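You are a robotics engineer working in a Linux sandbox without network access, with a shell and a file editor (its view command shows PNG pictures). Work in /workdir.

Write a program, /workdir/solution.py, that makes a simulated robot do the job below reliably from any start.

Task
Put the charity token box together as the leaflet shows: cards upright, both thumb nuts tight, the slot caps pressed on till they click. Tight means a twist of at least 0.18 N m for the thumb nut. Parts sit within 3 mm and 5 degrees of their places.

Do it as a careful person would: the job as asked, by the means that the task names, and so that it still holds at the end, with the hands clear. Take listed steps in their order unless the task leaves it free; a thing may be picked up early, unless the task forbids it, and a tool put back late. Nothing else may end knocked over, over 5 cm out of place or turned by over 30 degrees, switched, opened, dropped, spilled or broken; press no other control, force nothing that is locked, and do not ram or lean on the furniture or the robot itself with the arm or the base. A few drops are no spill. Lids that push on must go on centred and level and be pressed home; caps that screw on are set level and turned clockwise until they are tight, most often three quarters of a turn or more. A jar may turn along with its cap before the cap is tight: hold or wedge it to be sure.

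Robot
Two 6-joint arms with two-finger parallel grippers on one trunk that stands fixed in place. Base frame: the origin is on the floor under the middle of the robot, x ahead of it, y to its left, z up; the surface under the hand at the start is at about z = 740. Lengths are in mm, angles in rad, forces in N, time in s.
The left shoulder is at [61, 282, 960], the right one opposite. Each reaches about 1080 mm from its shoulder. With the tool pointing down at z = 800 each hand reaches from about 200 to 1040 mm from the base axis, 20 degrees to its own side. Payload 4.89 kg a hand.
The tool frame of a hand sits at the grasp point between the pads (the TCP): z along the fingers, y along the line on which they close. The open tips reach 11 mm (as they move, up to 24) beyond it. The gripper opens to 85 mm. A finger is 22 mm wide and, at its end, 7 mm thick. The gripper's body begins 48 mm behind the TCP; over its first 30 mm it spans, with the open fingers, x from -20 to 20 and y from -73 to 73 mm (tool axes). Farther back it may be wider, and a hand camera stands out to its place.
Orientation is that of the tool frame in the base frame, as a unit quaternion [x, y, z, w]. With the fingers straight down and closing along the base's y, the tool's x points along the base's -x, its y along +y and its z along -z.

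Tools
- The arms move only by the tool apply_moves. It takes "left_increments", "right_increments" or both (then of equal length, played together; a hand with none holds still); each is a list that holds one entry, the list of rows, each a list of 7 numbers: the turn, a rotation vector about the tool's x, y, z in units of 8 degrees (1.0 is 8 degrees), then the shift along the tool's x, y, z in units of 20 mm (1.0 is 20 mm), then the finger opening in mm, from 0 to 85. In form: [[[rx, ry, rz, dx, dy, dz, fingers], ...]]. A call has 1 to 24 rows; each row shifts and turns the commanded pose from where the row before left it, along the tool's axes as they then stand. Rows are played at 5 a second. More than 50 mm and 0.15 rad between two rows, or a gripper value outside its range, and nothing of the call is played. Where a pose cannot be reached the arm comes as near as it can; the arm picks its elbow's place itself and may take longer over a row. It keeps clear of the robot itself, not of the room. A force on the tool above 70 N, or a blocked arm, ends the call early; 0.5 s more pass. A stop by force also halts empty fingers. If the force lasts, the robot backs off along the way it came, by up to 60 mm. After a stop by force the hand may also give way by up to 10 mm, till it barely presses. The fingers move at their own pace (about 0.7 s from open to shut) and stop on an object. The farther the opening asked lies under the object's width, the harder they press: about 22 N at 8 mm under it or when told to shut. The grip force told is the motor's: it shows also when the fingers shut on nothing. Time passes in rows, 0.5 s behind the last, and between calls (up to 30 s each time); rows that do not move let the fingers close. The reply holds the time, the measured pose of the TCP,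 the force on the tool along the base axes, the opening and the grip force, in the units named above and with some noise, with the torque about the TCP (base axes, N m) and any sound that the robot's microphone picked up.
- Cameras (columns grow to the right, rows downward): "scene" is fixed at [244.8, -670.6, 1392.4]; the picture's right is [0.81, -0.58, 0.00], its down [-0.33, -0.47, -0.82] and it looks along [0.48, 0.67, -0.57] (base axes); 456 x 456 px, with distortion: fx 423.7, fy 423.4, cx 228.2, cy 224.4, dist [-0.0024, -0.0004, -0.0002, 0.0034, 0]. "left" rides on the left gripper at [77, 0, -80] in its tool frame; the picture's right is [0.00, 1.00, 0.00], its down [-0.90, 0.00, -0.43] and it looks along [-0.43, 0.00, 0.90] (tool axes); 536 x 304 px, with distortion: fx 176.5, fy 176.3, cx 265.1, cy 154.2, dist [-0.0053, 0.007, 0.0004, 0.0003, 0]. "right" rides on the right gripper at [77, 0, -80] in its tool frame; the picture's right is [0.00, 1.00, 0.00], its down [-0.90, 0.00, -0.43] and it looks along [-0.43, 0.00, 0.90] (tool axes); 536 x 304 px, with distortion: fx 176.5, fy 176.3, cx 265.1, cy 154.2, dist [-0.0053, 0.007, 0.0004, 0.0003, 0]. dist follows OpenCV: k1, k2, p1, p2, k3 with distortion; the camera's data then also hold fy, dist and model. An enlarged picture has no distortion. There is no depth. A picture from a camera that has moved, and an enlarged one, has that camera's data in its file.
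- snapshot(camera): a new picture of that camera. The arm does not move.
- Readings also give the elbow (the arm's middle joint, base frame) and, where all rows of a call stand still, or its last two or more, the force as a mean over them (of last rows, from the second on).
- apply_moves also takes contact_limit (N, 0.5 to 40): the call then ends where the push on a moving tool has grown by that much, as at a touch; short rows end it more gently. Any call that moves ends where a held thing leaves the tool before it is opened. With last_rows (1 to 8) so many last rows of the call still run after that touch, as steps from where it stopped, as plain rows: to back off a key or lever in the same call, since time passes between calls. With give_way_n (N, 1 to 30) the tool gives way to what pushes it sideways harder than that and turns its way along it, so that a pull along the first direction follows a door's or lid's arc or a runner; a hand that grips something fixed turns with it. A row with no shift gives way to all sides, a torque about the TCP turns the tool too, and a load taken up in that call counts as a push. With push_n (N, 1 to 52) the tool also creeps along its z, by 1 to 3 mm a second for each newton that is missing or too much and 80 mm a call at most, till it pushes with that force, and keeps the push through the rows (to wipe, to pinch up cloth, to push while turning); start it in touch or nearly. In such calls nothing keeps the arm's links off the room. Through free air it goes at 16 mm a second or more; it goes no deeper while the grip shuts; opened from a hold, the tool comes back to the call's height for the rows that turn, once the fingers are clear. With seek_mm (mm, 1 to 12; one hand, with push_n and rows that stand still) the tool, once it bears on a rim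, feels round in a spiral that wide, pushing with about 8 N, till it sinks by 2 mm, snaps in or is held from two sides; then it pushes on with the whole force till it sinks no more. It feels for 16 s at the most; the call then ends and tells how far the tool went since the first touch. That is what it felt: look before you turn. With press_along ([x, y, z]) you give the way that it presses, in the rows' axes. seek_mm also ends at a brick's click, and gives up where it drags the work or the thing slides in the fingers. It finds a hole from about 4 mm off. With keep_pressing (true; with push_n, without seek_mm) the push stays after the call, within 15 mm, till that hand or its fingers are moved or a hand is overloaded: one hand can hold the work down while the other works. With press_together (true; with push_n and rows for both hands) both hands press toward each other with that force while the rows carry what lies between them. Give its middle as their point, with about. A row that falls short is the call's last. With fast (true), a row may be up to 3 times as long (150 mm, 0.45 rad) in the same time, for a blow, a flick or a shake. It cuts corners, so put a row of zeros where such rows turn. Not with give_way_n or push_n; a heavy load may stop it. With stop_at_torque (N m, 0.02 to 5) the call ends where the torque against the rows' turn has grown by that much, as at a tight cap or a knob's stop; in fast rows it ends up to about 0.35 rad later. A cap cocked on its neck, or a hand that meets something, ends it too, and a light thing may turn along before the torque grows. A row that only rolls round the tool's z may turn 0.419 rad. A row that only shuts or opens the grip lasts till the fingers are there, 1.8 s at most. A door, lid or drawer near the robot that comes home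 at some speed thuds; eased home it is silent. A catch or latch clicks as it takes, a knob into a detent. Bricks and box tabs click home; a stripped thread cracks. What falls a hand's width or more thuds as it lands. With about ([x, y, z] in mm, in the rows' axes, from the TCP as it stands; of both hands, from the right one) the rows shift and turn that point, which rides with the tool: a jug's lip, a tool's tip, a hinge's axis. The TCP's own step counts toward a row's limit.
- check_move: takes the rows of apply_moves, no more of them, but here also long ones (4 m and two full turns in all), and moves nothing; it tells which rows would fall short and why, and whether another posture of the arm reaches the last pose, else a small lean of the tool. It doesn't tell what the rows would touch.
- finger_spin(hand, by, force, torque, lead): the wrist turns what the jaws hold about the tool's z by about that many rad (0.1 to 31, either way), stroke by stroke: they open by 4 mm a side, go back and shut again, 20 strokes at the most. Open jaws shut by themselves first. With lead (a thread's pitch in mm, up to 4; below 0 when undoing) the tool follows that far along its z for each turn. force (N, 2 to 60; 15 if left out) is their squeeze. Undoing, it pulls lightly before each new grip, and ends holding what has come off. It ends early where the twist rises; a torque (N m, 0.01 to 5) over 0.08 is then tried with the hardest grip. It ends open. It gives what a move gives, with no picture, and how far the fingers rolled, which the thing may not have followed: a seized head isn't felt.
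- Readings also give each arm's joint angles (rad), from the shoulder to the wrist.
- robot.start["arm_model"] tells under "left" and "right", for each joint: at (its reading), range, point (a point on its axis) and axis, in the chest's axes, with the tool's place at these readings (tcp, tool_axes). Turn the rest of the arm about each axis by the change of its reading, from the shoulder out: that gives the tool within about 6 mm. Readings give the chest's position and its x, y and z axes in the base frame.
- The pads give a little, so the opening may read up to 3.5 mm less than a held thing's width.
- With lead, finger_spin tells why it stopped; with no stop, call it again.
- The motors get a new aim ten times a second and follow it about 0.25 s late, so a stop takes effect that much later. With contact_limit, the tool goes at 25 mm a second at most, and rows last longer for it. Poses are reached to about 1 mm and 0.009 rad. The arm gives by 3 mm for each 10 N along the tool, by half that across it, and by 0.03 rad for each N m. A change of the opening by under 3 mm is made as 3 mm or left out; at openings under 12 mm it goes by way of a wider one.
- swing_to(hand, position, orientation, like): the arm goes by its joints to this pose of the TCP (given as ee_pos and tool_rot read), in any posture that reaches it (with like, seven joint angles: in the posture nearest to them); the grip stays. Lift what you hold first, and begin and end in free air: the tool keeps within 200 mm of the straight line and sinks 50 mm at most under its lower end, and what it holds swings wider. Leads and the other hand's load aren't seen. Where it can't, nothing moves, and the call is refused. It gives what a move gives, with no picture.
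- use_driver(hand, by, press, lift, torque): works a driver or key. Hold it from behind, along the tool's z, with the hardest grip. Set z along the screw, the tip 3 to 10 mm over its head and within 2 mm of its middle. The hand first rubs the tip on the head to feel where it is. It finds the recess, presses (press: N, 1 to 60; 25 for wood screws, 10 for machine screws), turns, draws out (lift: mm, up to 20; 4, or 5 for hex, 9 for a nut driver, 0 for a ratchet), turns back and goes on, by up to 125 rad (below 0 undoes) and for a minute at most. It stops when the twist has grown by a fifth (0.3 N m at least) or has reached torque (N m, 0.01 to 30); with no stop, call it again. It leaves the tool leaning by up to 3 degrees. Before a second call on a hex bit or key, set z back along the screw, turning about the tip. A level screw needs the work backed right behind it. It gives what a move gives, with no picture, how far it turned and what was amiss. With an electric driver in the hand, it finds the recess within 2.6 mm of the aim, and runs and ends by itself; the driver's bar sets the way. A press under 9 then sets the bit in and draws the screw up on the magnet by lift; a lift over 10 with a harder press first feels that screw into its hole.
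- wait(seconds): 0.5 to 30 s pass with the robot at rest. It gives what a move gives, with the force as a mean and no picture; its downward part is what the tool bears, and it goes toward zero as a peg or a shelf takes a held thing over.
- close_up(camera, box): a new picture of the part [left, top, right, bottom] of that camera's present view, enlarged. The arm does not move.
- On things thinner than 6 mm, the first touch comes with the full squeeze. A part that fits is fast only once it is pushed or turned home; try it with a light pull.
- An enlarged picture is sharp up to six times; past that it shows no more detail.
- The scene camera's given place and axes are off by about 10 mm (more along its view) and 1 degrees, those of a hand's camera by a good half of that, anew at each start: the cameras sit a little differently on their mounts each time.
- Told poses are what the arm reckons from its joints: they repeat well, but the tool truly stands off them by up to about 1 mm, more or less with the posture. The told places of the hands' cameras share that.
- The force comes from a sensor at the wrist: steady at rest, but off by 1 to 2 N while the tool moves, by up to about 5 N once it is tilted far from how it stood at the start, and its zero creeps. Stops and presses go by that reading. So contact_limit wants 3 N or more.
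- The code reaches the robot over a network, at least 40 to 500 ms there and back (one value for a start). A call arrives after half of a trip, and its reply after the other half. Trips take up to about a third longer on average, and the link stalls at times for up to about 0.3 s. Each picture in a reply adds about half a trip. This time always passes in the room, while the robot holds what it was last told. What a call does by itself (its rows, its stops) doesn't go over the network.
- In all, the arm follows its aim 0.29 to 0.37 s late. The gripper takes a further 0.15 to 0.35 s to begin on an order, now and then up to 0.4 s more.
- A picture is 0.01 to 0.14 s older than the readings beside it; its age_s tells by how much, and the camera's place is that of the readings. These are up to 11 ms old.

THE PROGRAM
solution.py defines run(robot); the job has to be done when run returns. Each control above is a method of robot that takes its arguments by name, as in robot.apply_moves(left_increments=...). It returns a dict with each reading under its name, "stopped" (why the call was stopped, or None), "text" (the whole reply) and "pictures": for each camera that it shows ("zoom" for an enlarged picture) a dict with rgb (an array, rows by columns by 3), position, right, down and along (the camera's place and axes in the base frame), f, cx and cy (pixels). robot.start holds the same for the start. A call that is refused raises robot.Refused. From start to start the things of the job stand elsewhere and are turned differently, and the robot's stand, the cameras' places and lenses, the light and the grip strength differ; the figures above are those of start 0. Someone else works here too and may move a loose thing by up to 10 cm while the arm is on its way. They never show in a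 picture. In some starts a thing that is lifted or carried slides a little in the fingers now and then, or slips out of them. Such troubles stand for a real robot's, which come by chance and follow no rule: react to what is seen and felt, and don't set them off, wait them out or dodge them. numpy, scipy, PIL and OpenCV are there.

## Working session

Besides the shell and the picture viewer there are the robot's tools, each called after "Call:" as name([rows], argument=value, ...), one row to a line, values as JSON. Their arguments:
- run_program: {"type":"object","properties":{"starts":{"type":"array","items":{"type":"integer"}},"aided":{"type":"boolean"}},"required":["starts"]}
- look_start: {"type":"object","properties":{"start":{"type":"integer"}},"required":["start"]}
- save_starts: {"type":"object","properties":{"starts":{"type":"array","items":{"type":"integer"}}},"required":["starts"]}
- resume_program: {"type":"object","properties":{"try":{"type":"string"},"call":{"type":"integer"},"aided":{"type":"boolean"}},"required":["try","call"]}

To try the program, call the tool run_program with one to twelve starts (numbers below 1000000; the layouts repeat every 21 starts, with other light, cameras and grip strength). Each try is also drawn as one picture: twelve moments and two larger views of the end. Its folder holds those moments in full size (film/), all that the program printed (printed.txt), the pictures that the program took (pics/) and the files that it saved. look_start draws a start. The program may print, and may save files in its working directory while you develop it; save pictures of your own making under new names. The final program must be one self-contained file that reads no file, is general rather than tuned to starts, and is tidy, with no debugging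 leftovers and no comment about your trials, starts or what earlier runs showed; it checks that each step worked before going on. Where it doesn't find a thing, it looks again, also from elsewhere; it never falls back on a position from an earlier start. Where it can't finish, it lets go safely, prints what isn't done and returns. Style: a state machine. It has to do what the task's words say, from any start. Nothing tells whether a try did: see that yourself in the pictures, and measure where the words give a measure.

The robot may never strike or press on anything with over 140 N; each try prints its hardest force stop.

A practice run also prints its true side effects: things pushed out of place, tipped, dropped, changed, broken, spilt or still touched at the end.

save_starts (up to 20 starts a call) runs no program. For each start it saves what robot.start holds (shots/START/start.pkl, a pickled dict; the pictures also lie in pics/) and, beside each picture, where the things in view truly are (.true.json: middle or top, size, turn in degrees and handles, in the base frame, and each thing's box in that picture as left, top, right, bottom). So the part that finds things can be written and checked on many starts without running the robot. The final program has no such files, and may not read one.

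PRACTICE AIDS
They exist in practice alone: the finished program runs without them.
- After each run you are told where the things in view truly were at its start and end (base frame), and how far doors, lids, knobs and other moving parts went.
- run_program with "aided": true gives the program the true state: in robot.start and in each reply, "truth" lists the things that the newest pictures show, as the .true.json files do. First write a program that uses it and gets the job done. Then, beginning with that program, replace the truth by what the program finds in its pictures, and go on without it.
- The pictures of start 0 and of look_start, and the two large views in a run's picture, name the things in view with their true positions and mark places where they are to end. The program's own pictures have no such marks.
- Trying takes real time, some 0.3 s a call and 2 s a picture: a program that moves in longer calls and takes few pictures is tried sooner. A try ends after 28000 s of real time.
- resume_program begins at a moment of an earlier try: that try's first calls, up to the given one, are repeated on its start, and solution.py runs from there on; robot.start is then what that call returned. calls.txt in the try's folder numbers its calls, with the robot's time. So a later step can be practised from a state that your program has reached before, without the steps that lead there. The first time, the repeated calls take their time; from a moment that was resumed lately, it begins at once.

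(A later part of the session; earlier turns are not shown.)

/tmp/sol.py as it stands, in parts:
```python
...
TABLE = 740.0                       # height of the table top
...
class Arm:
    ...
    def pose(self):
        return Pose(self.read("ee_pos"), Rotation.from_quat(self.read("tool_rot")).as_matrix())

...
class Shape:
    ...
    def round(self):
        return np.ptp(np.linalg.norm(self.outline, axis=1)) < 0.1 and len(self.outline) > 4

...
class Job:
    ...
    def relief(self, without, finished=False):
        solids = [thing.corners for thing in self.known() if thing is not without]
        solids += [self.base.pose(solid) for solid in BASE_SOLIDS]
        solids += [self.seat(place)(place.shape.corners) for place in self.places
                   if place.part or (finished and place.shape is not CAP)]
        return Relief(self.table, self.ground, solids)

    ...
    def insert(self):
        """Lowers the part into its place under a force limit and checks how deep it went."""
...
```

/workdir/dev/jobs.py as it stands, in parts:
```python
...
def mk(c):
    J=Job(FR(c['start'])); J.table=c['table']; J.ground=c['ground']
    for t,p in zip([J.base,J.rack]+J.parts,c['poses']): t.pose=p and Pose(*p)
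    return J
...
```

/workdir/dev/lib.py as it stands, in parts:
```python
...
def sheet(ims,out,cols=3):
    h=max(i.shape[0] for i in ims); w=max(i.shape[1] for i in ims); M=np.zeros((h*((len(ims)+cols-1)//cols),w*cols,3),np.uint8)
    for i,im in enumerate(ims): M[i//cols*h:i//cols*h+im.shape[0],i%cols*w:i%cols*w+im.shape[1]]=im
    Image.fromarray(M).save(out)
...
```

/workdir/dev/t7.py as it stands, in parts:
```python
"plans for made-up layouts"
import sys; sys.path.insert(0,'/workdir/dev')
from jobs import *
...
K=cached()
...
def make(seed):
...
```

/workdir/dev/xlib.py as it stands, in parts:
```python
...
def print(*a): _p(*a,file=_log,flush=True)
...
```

```bash
cd /workdir/dev && cat > t8.py <<'E'
import sys; sys.path.insert(0,'/workdir/dev')
from t7 import *
ims=[]
for n in eval(sys.argv[1]):
    J=make(n) if n>=0 else mk(K[-n])
    im=cv2.cvtColor(np.uint8(np.where(J.table,230,150)-(J.relief(None).heights-TABLE)**.5*12),cv2.COLOR_GRAY2RGB)
    im=np.ascontiguousarray(im.transpose(1,0,2)[::-1,::-1][:,60:700]); im=cv2.resize(im,None,fx=.6,fy=.6,interpolation=cv2.INTER_AREA)
    cv2.putText(im,str(n),(5,20),0,.7,(255,0,0),2); ims.append(im)
    print(n,'base',J.base.pose.p[:2].round(),'plate',J.parts[6].pose.p[:2].round(),round(np.degrees(J.parts[6].pose.yaw)),'rack',J.rack.pose.p[:2].round())
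sheet(ims,'/workdir/view/v.png',3)
E
python3 t8.py "[4,24,35,51,75,106,7,50,60,97,116,-15]"
```

```text
4 base [883. -33.] plate [863. 210.] -8 rack [ 794. -289.]
24 base [813. -37.] plate [969.  72.] -93 rack [ 866. -293.]
35 base [814. -29.] plate [979. 201.] -121 rack [ 941. -321.]
51 base [883.  17.] plate [895. 260.] 12 rack [ 818. -218.]
75 base [800. -42.] plate [986. 223.] -48 rack [ 896. -260.]
106 base [888.  26.] plate [855. 252.] 16 rack [ 859. -187.]
7 base [847. -43.] plate [960. 192.] -35 rack [ 818. -337.]
50 base [866. 174.] plate [965. 418.] 9 rack [ 945. -123.]
60 base [812. -12.] plate [791. 213.] 7 rack [ 948. -230.]
97 base [853.  15.] plate [820. 251.] 20 rack [ 946. -270.]
116 base [795.  26.] plate [968. 181.] -65 rack [ 942. -252.]
-15 base [885. -28.] plate [885. 205.] 1 rack [ 917. -287.]
```

View /workdir/view/v.png

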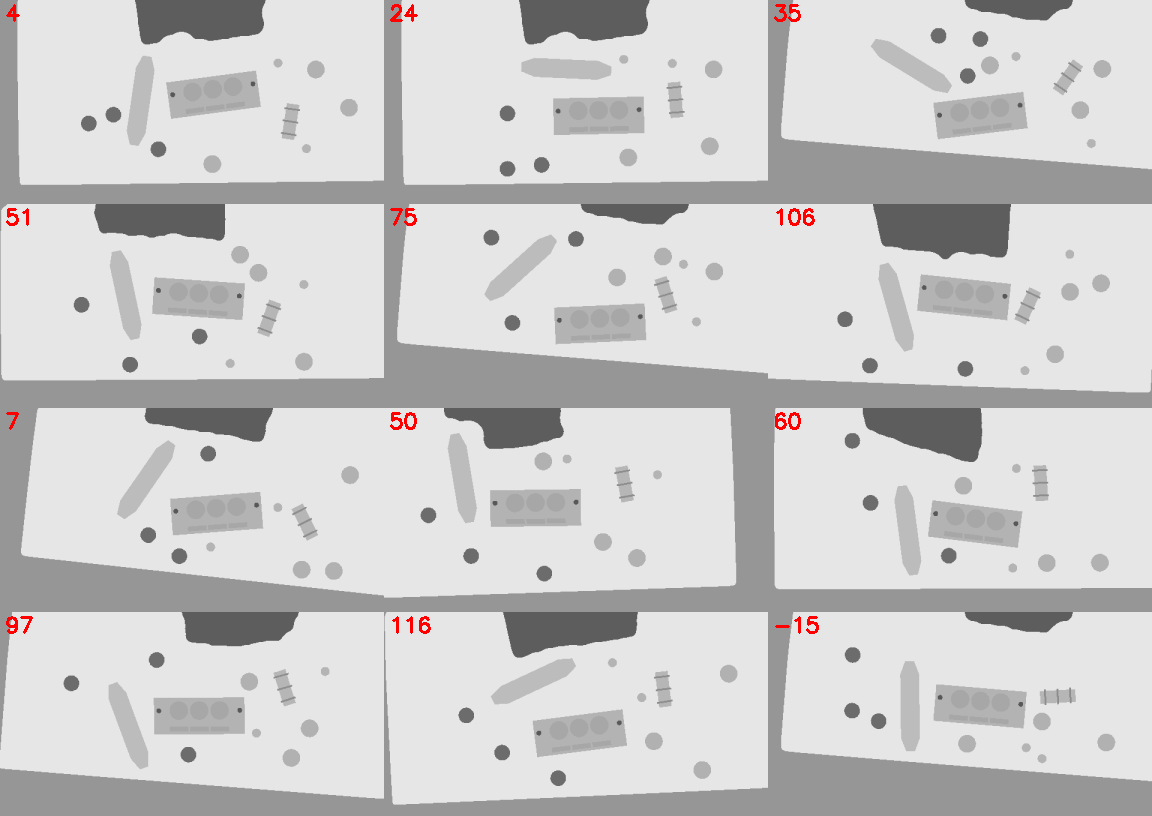

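```bash
cd /workdir; ls; ls dev dev/src; wc -l dev/src/*; cat dev/build.sh
```

```text
dev
pics
runs
shots
solution.py
start0
view
dev:
b1.py
b2.py
b3.py
ba.pkl
ba.py
build.sh
c1.py
c2.py
c3.py
c5.py
c6.py
c7.py
c8.py
cards19.pkl
col.py
d1.py
d2.py
ed.py
i1.py
jobs.pkl
jobs.py
lg.sh
lib.py
mont.py
n1.py
n2.py
n3.py
off.py
pl.py
probe.py
rect.py
s1.py
s2.py
s3.py
s4.py
shape.py
shape2.py
shape3.py
src
src_v1
src_v2
src_v3
st.py
sum.sh
sup.py
t1.py
t2.py
t3.py
t4.py
t5.py
t6.py
t7.py
t8.py
tab.py
tab.txt
tab2.py
v.py
v2.py
x1.py
x2.py
x3.py
x4.py
x5.py
x6.py
x7.py
x8.py
xlib.py

dev/src:
p1_geom.py
p2_arm.py
p3_shapes.py
p4_vision.py
p5_plan.py
p6_job.py
  107 dev/src/p1_geom.py
  211 dev/src/p2_arm.py
  191 dev/src/p3_shapes.py
  377 dev/src/p4_vision.py
  177 dev/src/p5_plan.py
  623 dev/src/p6_job.py
 1686 total
#!/bin/bash
# build.sh [final] [extra file]
cd /workdir; cat dev/src/p*.py > solution.py
if [ "$1" != final ]; then
  python3 - <<'P' >> solution.py
import re
s=open('/workdir/dev/src/p6_job.py').read(); s=s[s.index('# ---- states'):]
print('\nSTATES_ =',re.findall(r'def (\w+)\(self\):',s))
P
  cat dev/probe.py $1 >> solution.py
fi
python3 -c "import solution" && grep -c "" solution.py; grep "^STATES_" solution.py
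```

```bash
cd /workdir; cat dev/src/p6_job.py
```

```text
# ----------------------------------------------------------------------------------- the job

IN_HAND = (3.0, 0.7, 3.0, 0.01, 0.08, 0.02)     # how far a held part may be off, in tool axes
UNSLID = (0.5, 0.7, 0.5, 0.01, 0.005, 0.02)     # and one that is known not to have slid
ASKEW = (3.0, 0.7, 3.0, 0.05, 0.08, 0.05)       # and a fallen card, taken by its edges
NEARBY = (3.0, 3.0, 3.0, 0.05, 0.05, 0.05)
TIGHTEN_TO = 0.3                                # N m; the job asks for 0.18 at least
PITCH = 1.0                                     # of the studs' thread
TOP = 6                                         # the top plate's number among the places
MOST_TRIES = 40                                 # plans and insertions for any one place
SURVEY_YAWS = (0, 60, -60)                      # of the tool, in surveys that follow each other


class Trouble(Exception):
    """The job can't be finished."""


class Job:
    """The state machine: each state is a method that returns the next state.

    At first:              survey > calibrate > take_stock > choose
    To fill a place:       choose > locate > pick > carry > align > insert > (tighten) > check
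    To move a part aside:  choose > locate > pick > (unscrew) > carry > set_down
    For a cap that is in:  choose > press > (reverse_plate)
    For a card that leans: choose > straighten > inspect
    For a lost part:       scan > search > (survey > search) > inspect
    At last:               inspect > choose > finish
    """

    def __init__(self, robot):
        self.link = Link(robot)
        self.arms = [Arm(self.link, side) for side in ("left", "right")]
        self.places = leaflet()
        self.parts = [Part(place.shape, place.colour) for place in self.places]
        self.base, self.rack = Part(BASE, "green"), Part(RACK, "black")
        self.arm = self.arms[0]         # the arm at work
        self.place = self.places[0]     # the place being filled
        self.plan = None
        self.held = None                # the plan's part in the tool frame, while it is held
        self.views = []                 # the newest wide pictures
        self.table = None               # map of the table top
        self.ground = None              # map of the heights of what is not a known part
        self.lost = None                # the part that is sought
        self.lost_at = None             # the point where it was last
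        self.surveys = 0                # made for what is sought
        self.failed = []                # tool poses at which a grip failed
        self.reversals = 0              # how often the plate has been turned round

    def run(self):
        state = self.survey
        while state:
            try:
                state = state()
            except (Trouble, self.link.robot.Refused) as trouble:
                print("Can't go on:", trouble)
                state = None if state == self.finish else self.finish
        faults = [f"the {place.name} {place.fault}" for place in self.places if place.fault]
        print(f"Not done: {'; '.join(faults)}." if faults else "The token box is put together.")

    # ---- what is known

    def loose(self):
        placed = [place.part for place in self.places]
        return [part for part in self.parts if part not in placed]

    def known(self):
        """The things that stand free on the table and are not lost."""
        return [thing for thing in [self.rack] + self.loose() if thing.pose]

    def seat(self, place):
        return self.base.pose @ place.seat

    def on_a_seat(self, part):
        return any(np.linalg.norm(part.pose.p - self.seat(place).p) < part.shape.entry
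                   for place in self.places if place.shape is part.shape and part.pose.tilt < 0.1)

    def built(self, base, above=0):
        """The solids of the filled places above a height on the base, which has that pose."""
        return [(base @ place.seat)(place.shape.corners)
                for place in self.places if place.part and place.seat.p[2] > above]

    def relief(self, without, finished=False):
        solids = [thing.corners for thing in self.known() if thing is not without]
        solids += [self.base.pose(solid) for solid in BASE_SOLIDS]
        solids += [self.seat(place)(place.shape.corners) for place in self.places
                   if place.part or (finished and place.shape is not CAP)]
        return Relief(self.table, self.ground, solids)

    def is_new(self, part, pose):
        """Whether a find is none of the other things of that shape."""
        others = [thing.middle for thing in self.parts
                  if thing.pose and thing is not part and thing.shape is part.shape]
        return all(np.linalg.norm(pose(part.shape.middle) - other) > 15 for other in others)

    def notice(self, views, things):
        """Brings the things' poses up to date from the views and returns those that were seen."""
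        seen, missed = [], []
        for thing in things:
            if thing.pose and not any(view.shows(thing.middle) for view in views):
                continue
            pose, support = refit(views, thing, 4) if thing.pose else (None, 0)
            fallen = thing.pose and thing.pose.tilt > 0.2       # takes a closer look than this
            (seen if support >= SURE or fallen else missed).append(thing)
            if support >= 0.7:
                thing.pose = pose
        views = [view.without(self.built(self.base.pose)) for view in views]
        for thing in missed:
            for pose in find(views, self.table, thing.shape, thing.colour):
                near = not thing.pose or np.linalg.norm(pose.p - thing.pose.p) < 130
                if near and self.is_new(thing, pose):
                    thing.pose = pose
                    seen.append(thing)
                    break
        return seen

    def chart_paper(self):
        """Maps the leaflet, which is white and not the top plate, as an obstacle."""
        paper = np.uint8(footprint(self.views, "white", [TABLE + 10])[0] > 0.6)
        for part in self.parts:
            if part.pose and part.shape is PLATE:
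                fill(paper, (part.pose(prism(oblong(340, 100), 0))[:, :2] - MAP_ORIGIN) / CELL, 0)
        paper = cv2.morphologyEx(cv2.morphologyEx(paper, cv2.MORPH_CLOSE, disc(25)),
                                 cv2.MORPH_OPEN, disc(10))
        self.ground = TABLE + 130 * np.float32(paper)

    def count_try(self):
        self.place.tries += 1
        if self.place.tries > MOST_TRIES:
            raise Trouble(f"all tries at the {self.place.name} have failed")

    def lose(self, part, point):
        """Notes that the part has to be sought round that point, and returns the state for it."""
        part.pose, self.lost, self.lost_at = None, part, np.r_[point[:2], TABLE]
        return self.scan

    # ---- planning

    def planner(self, part, finished=False):
        return Planner(self.arms, self.relief(part, finished), part, self.on_a_seat(part),
                       self.failed)

    def plan_for(self, place):
        """The cheapest way to fill the place, by way of a free spot if there is no other."""
        planners = [self.planner(part) for part in self.known() if part.is_like(place)]
        plans = [planner.towards(self.seat(place), place) for planner in planners]
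        if not any(plans):
            plans = [planner.relay(self.seat(place), place) for planner in planners]
        return min(filter(None, plans), key=lambda plan: plan.cost, default=None)

    def plan_aside(self, part):
        """A plan that puts the part on a free spot for later."""
        place = min((place for place in self.places if part.is_like(place)),
                    key=lambda place: np.linalg.norm(self.seat(place).p - part.middle))
        return self.planner(part).relay(self.seat(place), place)

    def plan_ahead(self):
        """A plan to fetch a nut or cap that the tubes and the plate would be in the way of."""
        hemmed_in = (part for part in self.known() if part.shape in (NUT, CAP)
                     and not self.planner(part, finished=True).picks)
        return next(filter(None, map(self.plan_aside, hemmed_in)), None)

    # ---- looking

    @property
    def other_arm(self):
        return next(arm for arm in self.arms if arm is not self.arm)

    def use(self, arm):
        """Makes it the arm at work and sends the other out of the way."""
        self.arm = arm
        self.other_arm.park()

    def use_nearest(self, point):
        self.use(min(self.arms, key=lambda arm: np.linalg.norm(point - arm.shoulder)
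                     - 100 * (arm is self.arm)))

    def view_from(self, point, distance, roll, slant=0, takes_in=None):
        """A picture of the point; the tool's roll and slant are in degrees."""
        arm = self.arm
        arm.asked = arm.asked if self.held else 85.0
        arm.travel(arm.aloft(arm.viewpoint(point, distance, deg(roll), deg(slant))))
        return arm.look(takes_in)

    def views_round(self, point, shape):
        """Enlarged pictures from three sides of a part near the point."""
        reach = np.linalg.norm(shape.corners - shape.middle, axis=1).max() + 25
        takes_in = point + reach * np.r_[np.eye(3), -np.eye(3)]
        return [self.view_from(point, 300, roll, 15, takes_in) for roll in (-115, 0, 115)]

    def close_view(self, pose, margin=12.0):
        """A picture of the plan's part at that pose, from where the arm is."""
        corners = self.plan.part.shape.corners
        return self.arm.look(pose(corners + margin * np.sign(corners - corners.mean(0))))

    def bare(self, view, built):
        """The view less what these solids, the loose things and a held part cover."""
        tool = view.tool if view.arm is self.arm else self.arm.pose
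        return view.without(built + [thing.corners for thing in self.known()]
                            + [tool(self.arm.load)] * bool(self.held))

    def watch_box(self):
        """Has the resting arm look at the box: its picture, or None if the box may have moved."""
        base, hand = self.base.pose, finger_blocks(self.arm.read("opening")) + body_blocks(85)
        view = self.other_arm.look(base(AROUND_BOX))
        view = view.without(self.arm.pose(block(*ranges)) for ranges in hand)
        seen, support = fit([self.bare(view, self.built(base))], BASE, "green", base, 8, level(8))
        unmoved = support >= 0.6 and np.abs(seen(BASE.corners) - base(BASE.corners)).max() < 6
        return view if unmoved or self.place.inspected else None

    def measure_box(self, views):
        """Finds the box's base in the views; tells whether it is there."""
        old, found = self.base.pose, []
        for pose in [old] + likely_places(views, self.table, BASE, "green", 2):
            pose = Pose(pose.p, spin(old.yaw + wrap(pose.yaw - old.yaw, np.pi)))
            for reach in (16, 4):
                pose, support = fit([self.bare(view, self.built(pose)) for view in views],
                                    SOCKETS, "green", pose, reach, level(30))
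            found.append((support, pose))
        support, pose = max(found, key=lambda find: find[0])
        if support >= SURE:
            self.base.pose = Pose([*pose.p[:2], TABLE], spin(pose.yaw))
        return support >= SURE

    def measure_seat(self, view):
        """The place's seat as a close picture of the base, or of the top plate, shows it."""
        base, top = self.base.pose, self.places[TOP]
        shape, colour, seat = (PLATE, "white", top.seat) if top.part else (SOCKETS, "green", Pose())
        pose, support = fit([self.bare(view, self.built(base, seat.p[2]))], shape, colour,
                            base @ seat, 2, level(0.7))
        return (pose @ seat.inverse() if support >= SURE else base) @ self.place.seat

    def measure_held(self, view, slides=(5, 10, 15, 20), slack=IN_HAND):
        """The held part's pose; it may have slid down in the fingers by about so much."""
        part, tool = self.plan.part, self.arm.pose
        best, to_beat = tool @ self.held, 0.35
        for slid in (0, *slides):
            pose, support = fit([view], part.shape, part.colour, (tool @ self.held).raised(-slid),
                                4, slack, tool @ Pose([0, 0, 10]))
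            if support >= to_beat:
                best, to_beat = pose, support + 0.15
        return best

    def measure_card(self, view, side):
        """The held card's pose. Its own hand sees it edge-on; a slide shows only from the side."""
        if self.plan.hold is not BY_ITS_FACES:
            return self.measure_held(view, slack=ASKEW)
        seen = self.measure_held(side)
        change = (self.arm.pose @ self.held).inverse() @ seen
        if slid := abs(change.p[2]) > 3 or change.tilt > deg(2.5):
            self.hold(seen)
        cards = [place.part.corners for place in self.places if place.part and place.shape is CARD]
        return self.measure_held(view.without(cards), (), IN_HAND if slid else UNSLID)

    def measure_placed(self, views, place):
        """The resting pose that the place's part is within 3 mm and 5 degrees of, if any."""
        shape = place.shape
        above = self.built(self.base.pose, place.seat.p[2] + shape.height)
        views = [view.without(above) for view in views]
        rests = [self.seat(place) @ Pose(R=turn([tilt, 0, 0])) for tilt in shape.tilts]
        pose, support = max((fit(views, shape, place.colour, rest, 4, NEARBY,
                                 rest @ Pose(shape.middle)) for rest in rests), key=lambda f: f[1])
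        for rest in rests if support >= (0.3 if shape is TUBE else SURE) else ():
            off = rest.inverse() @ pose
            angle = off.tilt if shape.ways == ANY_YAW else np.linalg.norm(rotvec(off.R))
            if angle < deg(5) and np.linalg.norm(off(shape.middle) - shape.middle) < 3:
                return rest
        return None

    # ---- holding

    def hold(self, pose):
        """Notes the pose of the part in the fingers, or with None that they are empty."""
        self.held = pose and self.arm.pose.inverse() @ pose
        self.arm.load = self.held(self.plan.part.shape.points) if pose else NOTHING

    def holding(self):
        return abs(self.arm.read("opening") - self.plan.hold.width) <= 3

    def tool_for(self, goal):
        """The tool's pose, within reach, that brings the held part to the goal."""
        R = self.arm.eased(goal @ self.plan.turn @ self.held.inverse()).R
        return Pose(goal.p - R @ self.held.p, R)

    def bring(self, tool):
        self.arm.follow(self.relief(self.plan.part).low_route(self.arm, tool))

    def lower(self, tool, start, limit):
        """Goes from that height down to the pose, and a little past it; tells if it touched."""
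        for gap in (5, 0):
            self.arm.move(tool.raised(start + gap), step=4)
        return bool(self.arm.move(tool.raised(-5), step=2, contact_limit=limit))

    def withdraw(self):
        """Opens the fingers a little and draws them off the part."""
< truncated lines 296-298 >
... self.held
            self.hold(None)
        arm.grip(max(arm.asked, hold.width + hold.parting))
        arm.move(backed_off(arm.pose, self.plan.part.corners), step=15)

    def put_back(self):
        """Leaves the held part where it was taken from."""
        tool = self.plan.part.pose @ self.held.inverse()
        self.bring(tool.raised(25))
        self.lower(tool.raised(-5), 25, 4)
        self.hold(None)
        self.withdraw()

    def slipped(self):
        """Notes that the part has left the fingers, and returns the state that seeks it."""
        point = (self.arm.pose @ self.held)(self.plan.part.shape.middle)
        self.hold(None)
        self.arm.move(self.arm.aloft(self.arm.pose))
        return self.lose(self.plan.part, point)

    # ---- states

    def survey(self):
        """Takes pictures of the whole table."""
        if self.surveys == len(SURVEY_YAWS):
            raise Trouble("a part of the box is nowhere to be seen")
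        yaw, self.views = deg(SURVEY_YAWS[self.surveys]), []
        self.surveys += 1
        for arm in self.arms:
            self.use(arm)
            arm.asked = 85.0
            for x, y, lean in ((730, 430, 0), (900, 430, 10), (900, 140, 10), (730, 140, 0)):
                R = turn([0, -deg(lean), 0]) @ spin(yaw * arm.sign) @ DOWN
                arm.travel(Pose([x, 40 + y * arm.sign, 1050], R))
                self.views.append(arm.look())
        return self.search if self.base.pose else self.calibrate

    def calibrate(self):
        """Finds the box's base and fits each camera's mount to views of it from all round."""
        self.table = table_top(self.views)
        guesses = likely_places(self.views, self.table, BASE, "green", 1)
        if not guesses:
            return self.survey
        pose = guesses[0]
        for arm in reversed(self.arms):
            self.use(arm)
            views = [view for view in self.views if view.arm is arm]
            for distance, roll, slant in ((300, -135, 0), (380, -80, 0), (280, -30, 0),
                                          (310, 30, 25), (380, 80, 0), (300, 135, 0)):
                views.append(self.view_from(pose.p, distance, roll, slant, pose(AROUND_BOX)))
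            arm.park()
            views.append(arm.look(pose(AROUND_BOX)))
            for reach in (20, 8):
                pose, support = fit(views, BASE, "green", Pose([*pose.p[:2], TABLE], pose.R), reach,
                                    (30, 30, 0.3, 1e-4, 1e-4, 0.3), calibrate=arm)
            if support < 0.65:
                arm.mount = Pose()
                return self.survey
        self.base.pose = oriented(views, BASE, Pose([*pose.p[:2], TABLE], spin(pose.yaw)))
        return self.take_stock

    def take_stock(self):
        """Finds all that is loose in the survey."""
        self.notice(self.views, [self.rack] + self.parts)
        self.chart_paper()
        self.surveys = 0
        return self.choose

    def choose(self):
        """Plans the next move."""
        self.place = next((place for place in self.places if not place.done), None)
        if not self.place:
            return self.finish
        if self.place.part:
            return self.press if self.place.shape is CAP else self.straighten
        self.count_try()
        wanted = [part for part in self.loose() if part.is_like(self.place)]
        for part in wanted + [part for part in self.loose() if part.shape is TUBE]:
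            if not part.pose:
                return self.lose(part, self.base.pose.p)
        on_top = [part for part in self.known()
                  if part.shape in (NUT, CAP) and part.middle[2] > TABLE + SHOULDER]
        if self.place.shape is PLATE and on_top:
            part = on_top[-1]
            self.plan = self.plan_aside(part)
        else:
            part = wanted[self.place.tries % len(wanted)]
            self.plan = self.place.shape is TUBE and self.plan_ahead() or self.plan_for(self.place)
        return self.locate if self.plan else self.lose(part, part.middle)

    def locate(self):
        """Looks at the part, its neighbours and the box, and plans anew if any has moved."""
        part = self.plan.part
        before = {thing: thing.middle for thing in self.known()}
        tool = part.pose @ self.plan.grip
        self.use(self.plan.arm)
        view = self.view_from(part.pose.p, 340, np.degrees(self.arm.posture(tool.p, tool.R)[1]))
        if part not in self.notice([view], list(before)):
            self.failed.append(tool)
            return self.lose(part, part.middle)
        if not self.watch_box():
            return self.inspect
        moved = any(np.linalg.norm(thing.middle - middle) > 5 for thing, middle in before.items())
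        return self.choose if moved else self.pick

    def inspect(self):
        """Looks from three sides where the box stands and whether all that is in it sits right."""
        self.count_try()
        if self.held and self.plan.part.shape is not CARD:
            self.put_back()
        views = [self.view_from(self.base.pose.p, 400, roll + 25 * (self.place.tries % 3 - 1))
                 for roll in (-90, 0, 90)]
        if not self.measure_box(views):
            return self.inspect
        self.place.inspected = True
        in_the_way = any(part.shape is TUBE for part in self.loose())   # of straightening a card
        for place in (place for place in reversed(self.places) if place.part):
            part = place.part
            part.pose = self.seat(place)
            if part.shape in (TUBE, PLATE) and self.built(self.base.pose, place.seat.p[2]):
                continue
            part.pose = (self.measure_placed(views, place)
                         or self.measure_placed(self.views_round(part.middle, part.shape), place))
            if not part.pose:
                place.vacate()
            elif part.shape is CARD and not (in_the_way or self.held):
                place.mark("is not upright" if part.pose.tilt > deg(5) else None)
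        return self.carry if self.held else self.choose

    def scan(self):
        """Takes pictures from three sides of where the lost part was last."""
        self.use_nearest(self.lost_at)
        self.views = [self.view_from(self.lost_at, 400, roll) for roll in (-90, 0, 90)]
        self.surveys = 0
        return self.search

    def search(self):
        """Looks closely at patches of the lost part's colour till one is the part."""
        part = self.lost
        self.notice(self.views, self.known())
        others = [thing.corners for thing in self.parts + [self.rack]
                  if thing.pose and thing.colour == part.colour]
        views = [view.without(others) for view in self.views]
        found = patches(views, self.table & (self.ground <= TABLE), part, TABLE)
        if part.shape in (NUT, CAP, PLATE):
            found += patches(views, self.relief(part).heights > self.ground + 100, part,
                             TABLE + SHOULDER)
        found.sort(key=lambda patch: np.linalg.norm(patch[0] - self.lost_at) / 600 - min(patch[1], 1))
        for point, _ in found[:3]:
            self.use_nearest(point)
            above = self.built(self.base.pose, point[2] - TABLE + 50)
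            views = [view.without(others + above)
                     for view in self.views_round(point + 20 * UP, part.shape)]
            pose, support = find_fallen(views, self.table, part.shape, part.colour, point)
            if support >= SURE and self.is_new(part, pose):
                part.pose = pose
                return self.inspect
        return self.survey

    def pick(self):
        """Measures the part from close by, takes it and checks its width."""
        arm, plan = self.arm, self.plan
        part, tool = plan.part, plan.part.pose @ plan.grip
        arm.asked = plan.hold.width + plan.hold.gap
        arm.travel(backed_off(tool, part.corners))
        pose, support = refit([self.close_view(part.pose)], part, 5)
        alike = part.shape is PLATE and part is not self.lost   # it half fits a hole farther on
        if support >= (0.8 if alike else SURE):
            part.pose, tool = pose, pose @ plan.grip
            arm.move(backed_off(tool, part.corners, 5))
            arm.move(tool, step=5, contact_limit=6)
            if np.linalg.norm(arm.pose.p - tool.p) < 3:
                arm.grip(max(plan.hold.width - 12, 0))
        if not self.holding():
            self.failed.append(tool)
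            self.withdraw()
            return self.lose(part, part.middle)
        self.hold(pose)
        self.link.heard = ""
        if part.shape is NUT and self.on_a_seat(part):
            return self.tighten if np.linalg.norm(pose.p - plan.goal.p) < NUT.play else self.unscrew
        return self.carry

    def carry(self):
        """Takes the part to just over its goal."""
        plan = self.plan
        if plan.place:
            plan.goal = self.seat(plan.place)
        self.bring(self.tool_for(plan.goal).raised(plan.part.shape.entry * bool(plan.place) + 18))
        if not self.holding():
            return self.slipped()
        return self.align if plan.place else self.set_down

    def set_down(self):
        """Stands the part on its free spot."""
        part = self.plan.part
        self.hold(self.measure_held(self.close_view(self.arm.pose @ self.held, 20)))
        self.lower(self.tool_for(self.plan.goal).raised(-5), 13, 4)
        if not self.holding():
            return self.slipped()
        self.withdraw()
        if self.plan.goal.tilt > deg(5):
            return self.lose(part, part.middle)
        part.pose = Pose([*part.pose.p[:2], TABLE], spin(part.pose.yaw))
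        return self.choose

    def align(self):
        """Measures the held part and its seat."""
        self.count_try()
        side = self.watch_box()
        if not side:
            return self.inspect
        view = self.close_view(self.arm.pose @ self.held, 20)
        self.plan.goal = self.measure_seat(view)
        is_card = self.place.shape is CARD
        self.hold(self.measure_card(view, side) if is_card else self.measure_held(view))
        return self.insert

    def insert(self):
        """Lowers the part into its place under a force limit and checks how deep it went."""
        arm, place, shape = self.arm, self.place, self.place.shape
        aside = spin(2.4 * place.misses) @ [0.55 * np.sqrt(max(place.misses - 1, 0) % 10), 0, 0]
        tool = self.tool_for(self.plan.goal).shifted(aside)
        touched = self.lower(tool, shape.entry + 3, 3.5 if shape is CARD else 5)
        if self.holding() and arm.pose.p[2] - tool.p[2] > shape.play and shape is not CARD:
            arm.push(8, rows=3, seek_mm=3)      # a card would turn in the fingers under this push
        if not self.holding():
            return self.slipped()
        if not touched or arm.pose.p[2] - tool.p[2] > shape.play:
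            place.misses += 1
            arm.move(tool.raised(shape.entry + 14), step=15)
            if not self.holding():
                return self.slipped()
            return self.align if place.misses % 5 else self.inspect
        if shape is NUT:
            return self.tighten
        self.withdraw()
        return self.check

    def tighten(self):
        """Runs the nut down its stud till the twist says that it is tight."""
        arm, seat = self.arm, self.plan.goal
        width = self.plan.hold.width
        point = np.r_[arm.pose.p[:2], seat.p[2] + fingertip(width) + 7]     # tips off the plate
        for _ in range(6):
            reply = self.link.call("finger_spin", hand=arm.side, by=25, force=15,
                                   torque=TIGHTEN_TO, lead=PITCH)
            arm.grip(width + 13)
            if tight := "torque asked for" in reply["text"]:
                break
            arm.move(Pose(point, arm.pose.R), contact_limit=6)
        self.hold(seat)
        self.withdraw()
        return self.check if tight else self.lose(self.plan.part, seat.p)

    def unscrew(self):
        """Runs the nut up its stud till it comes off in the fingers."""
        for _ in range(6):
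            self.link.call("finger_spin", hand=self.arm.side, by=-25, force=15,
                           torque=3 * TIGHTEN_TO, lead=-PITCH)
            if self.holding():
                return self.carry
        self.withdraw()
        return self.lose(self.plan.part, self.plan.part.middle)

    def check(self):
        """Looks whether the part sits in its place."""
        place = self.place
        place.part = self.plan.part
        place.mark("has not clicked" if place.shape is CAP else None)
        self.arm.grip(85)
        pose = self.measure_placed([self.close_view(self.plan.goal)], place)
        return self.choose if pose and pose.tilt < deg(5) else self.inspect

    def straighten(self):
        """Stands a leaning card up: the jaws, slanted clear of the plate, close loosely on it."""
        edge = self.seat(self.place) @ Pose((CARD.height - 5) * UP, turn([deg(30), 0, 0]))
        tool, before = (edge @ Pose((fingertip(10) + gap) * UP, DOWN) for gap in (-3.3, 25))
        self.use_nearest(tool.p)
        self.arm.grip(34)
        self.arm.travel(before)
        if not self.arm.move(tool, step=5, contact_limit=5):
            for opening in (10.5, 10.5, 34):    # the pause lets the card stop rocking
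                self.arm.grip(opening)
        self.arm.move(before, step=15)
        return self.inspect

    def press(self):
        """Pushes the cap home with the shut fingers, till it has clicked."""
        arm, place = self.arm, self.place
        top = self.seat(place)(CAP.height * UP)
        R = arm.eased(Pose(top + 45 * UP, spin(arm.bearing(top)) @ DOWN)).R
        tool = Pose(top - fingertip(0) * R[:, 2], R)
        arm.grip(0)
        arm.travel(tool.raised(20))
        for force in (48, 52, 52):
            self.lower(tool, 10, 4)
            arm.push(force, rows=5)
            arm.move(tool.raised(40))       # half of this way only takes the push off the arm
            if "snap" in self.link.heard:
                place.fault = None
                break
        if self.reversals < 2 and all(other.fault for other in self.places if other.shape is CAP):
            return self.reverse_plate
        place.done = True
        return self.inspect if place is self.places[-1] else self.choose

    def reverse_plate(self):
        """Starts over from the plate: caps click into it one way round only, which doesn't show."""
        self.reversals += 1
        for place in self.places[TOP:]:
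            if place.part:
                place.part.pose = self.seat(place) @ Pose(R=spin(np.pi))
                place.vacate()
        return self.choose

    def finish(self):
        """Puts down what is still held and takes both hands away."""
        if self.held and self.holding():
            self.put_back()
        self.arm.park()
        self.other_arm.park()


def run(robot):
    Job(robot).run()
```

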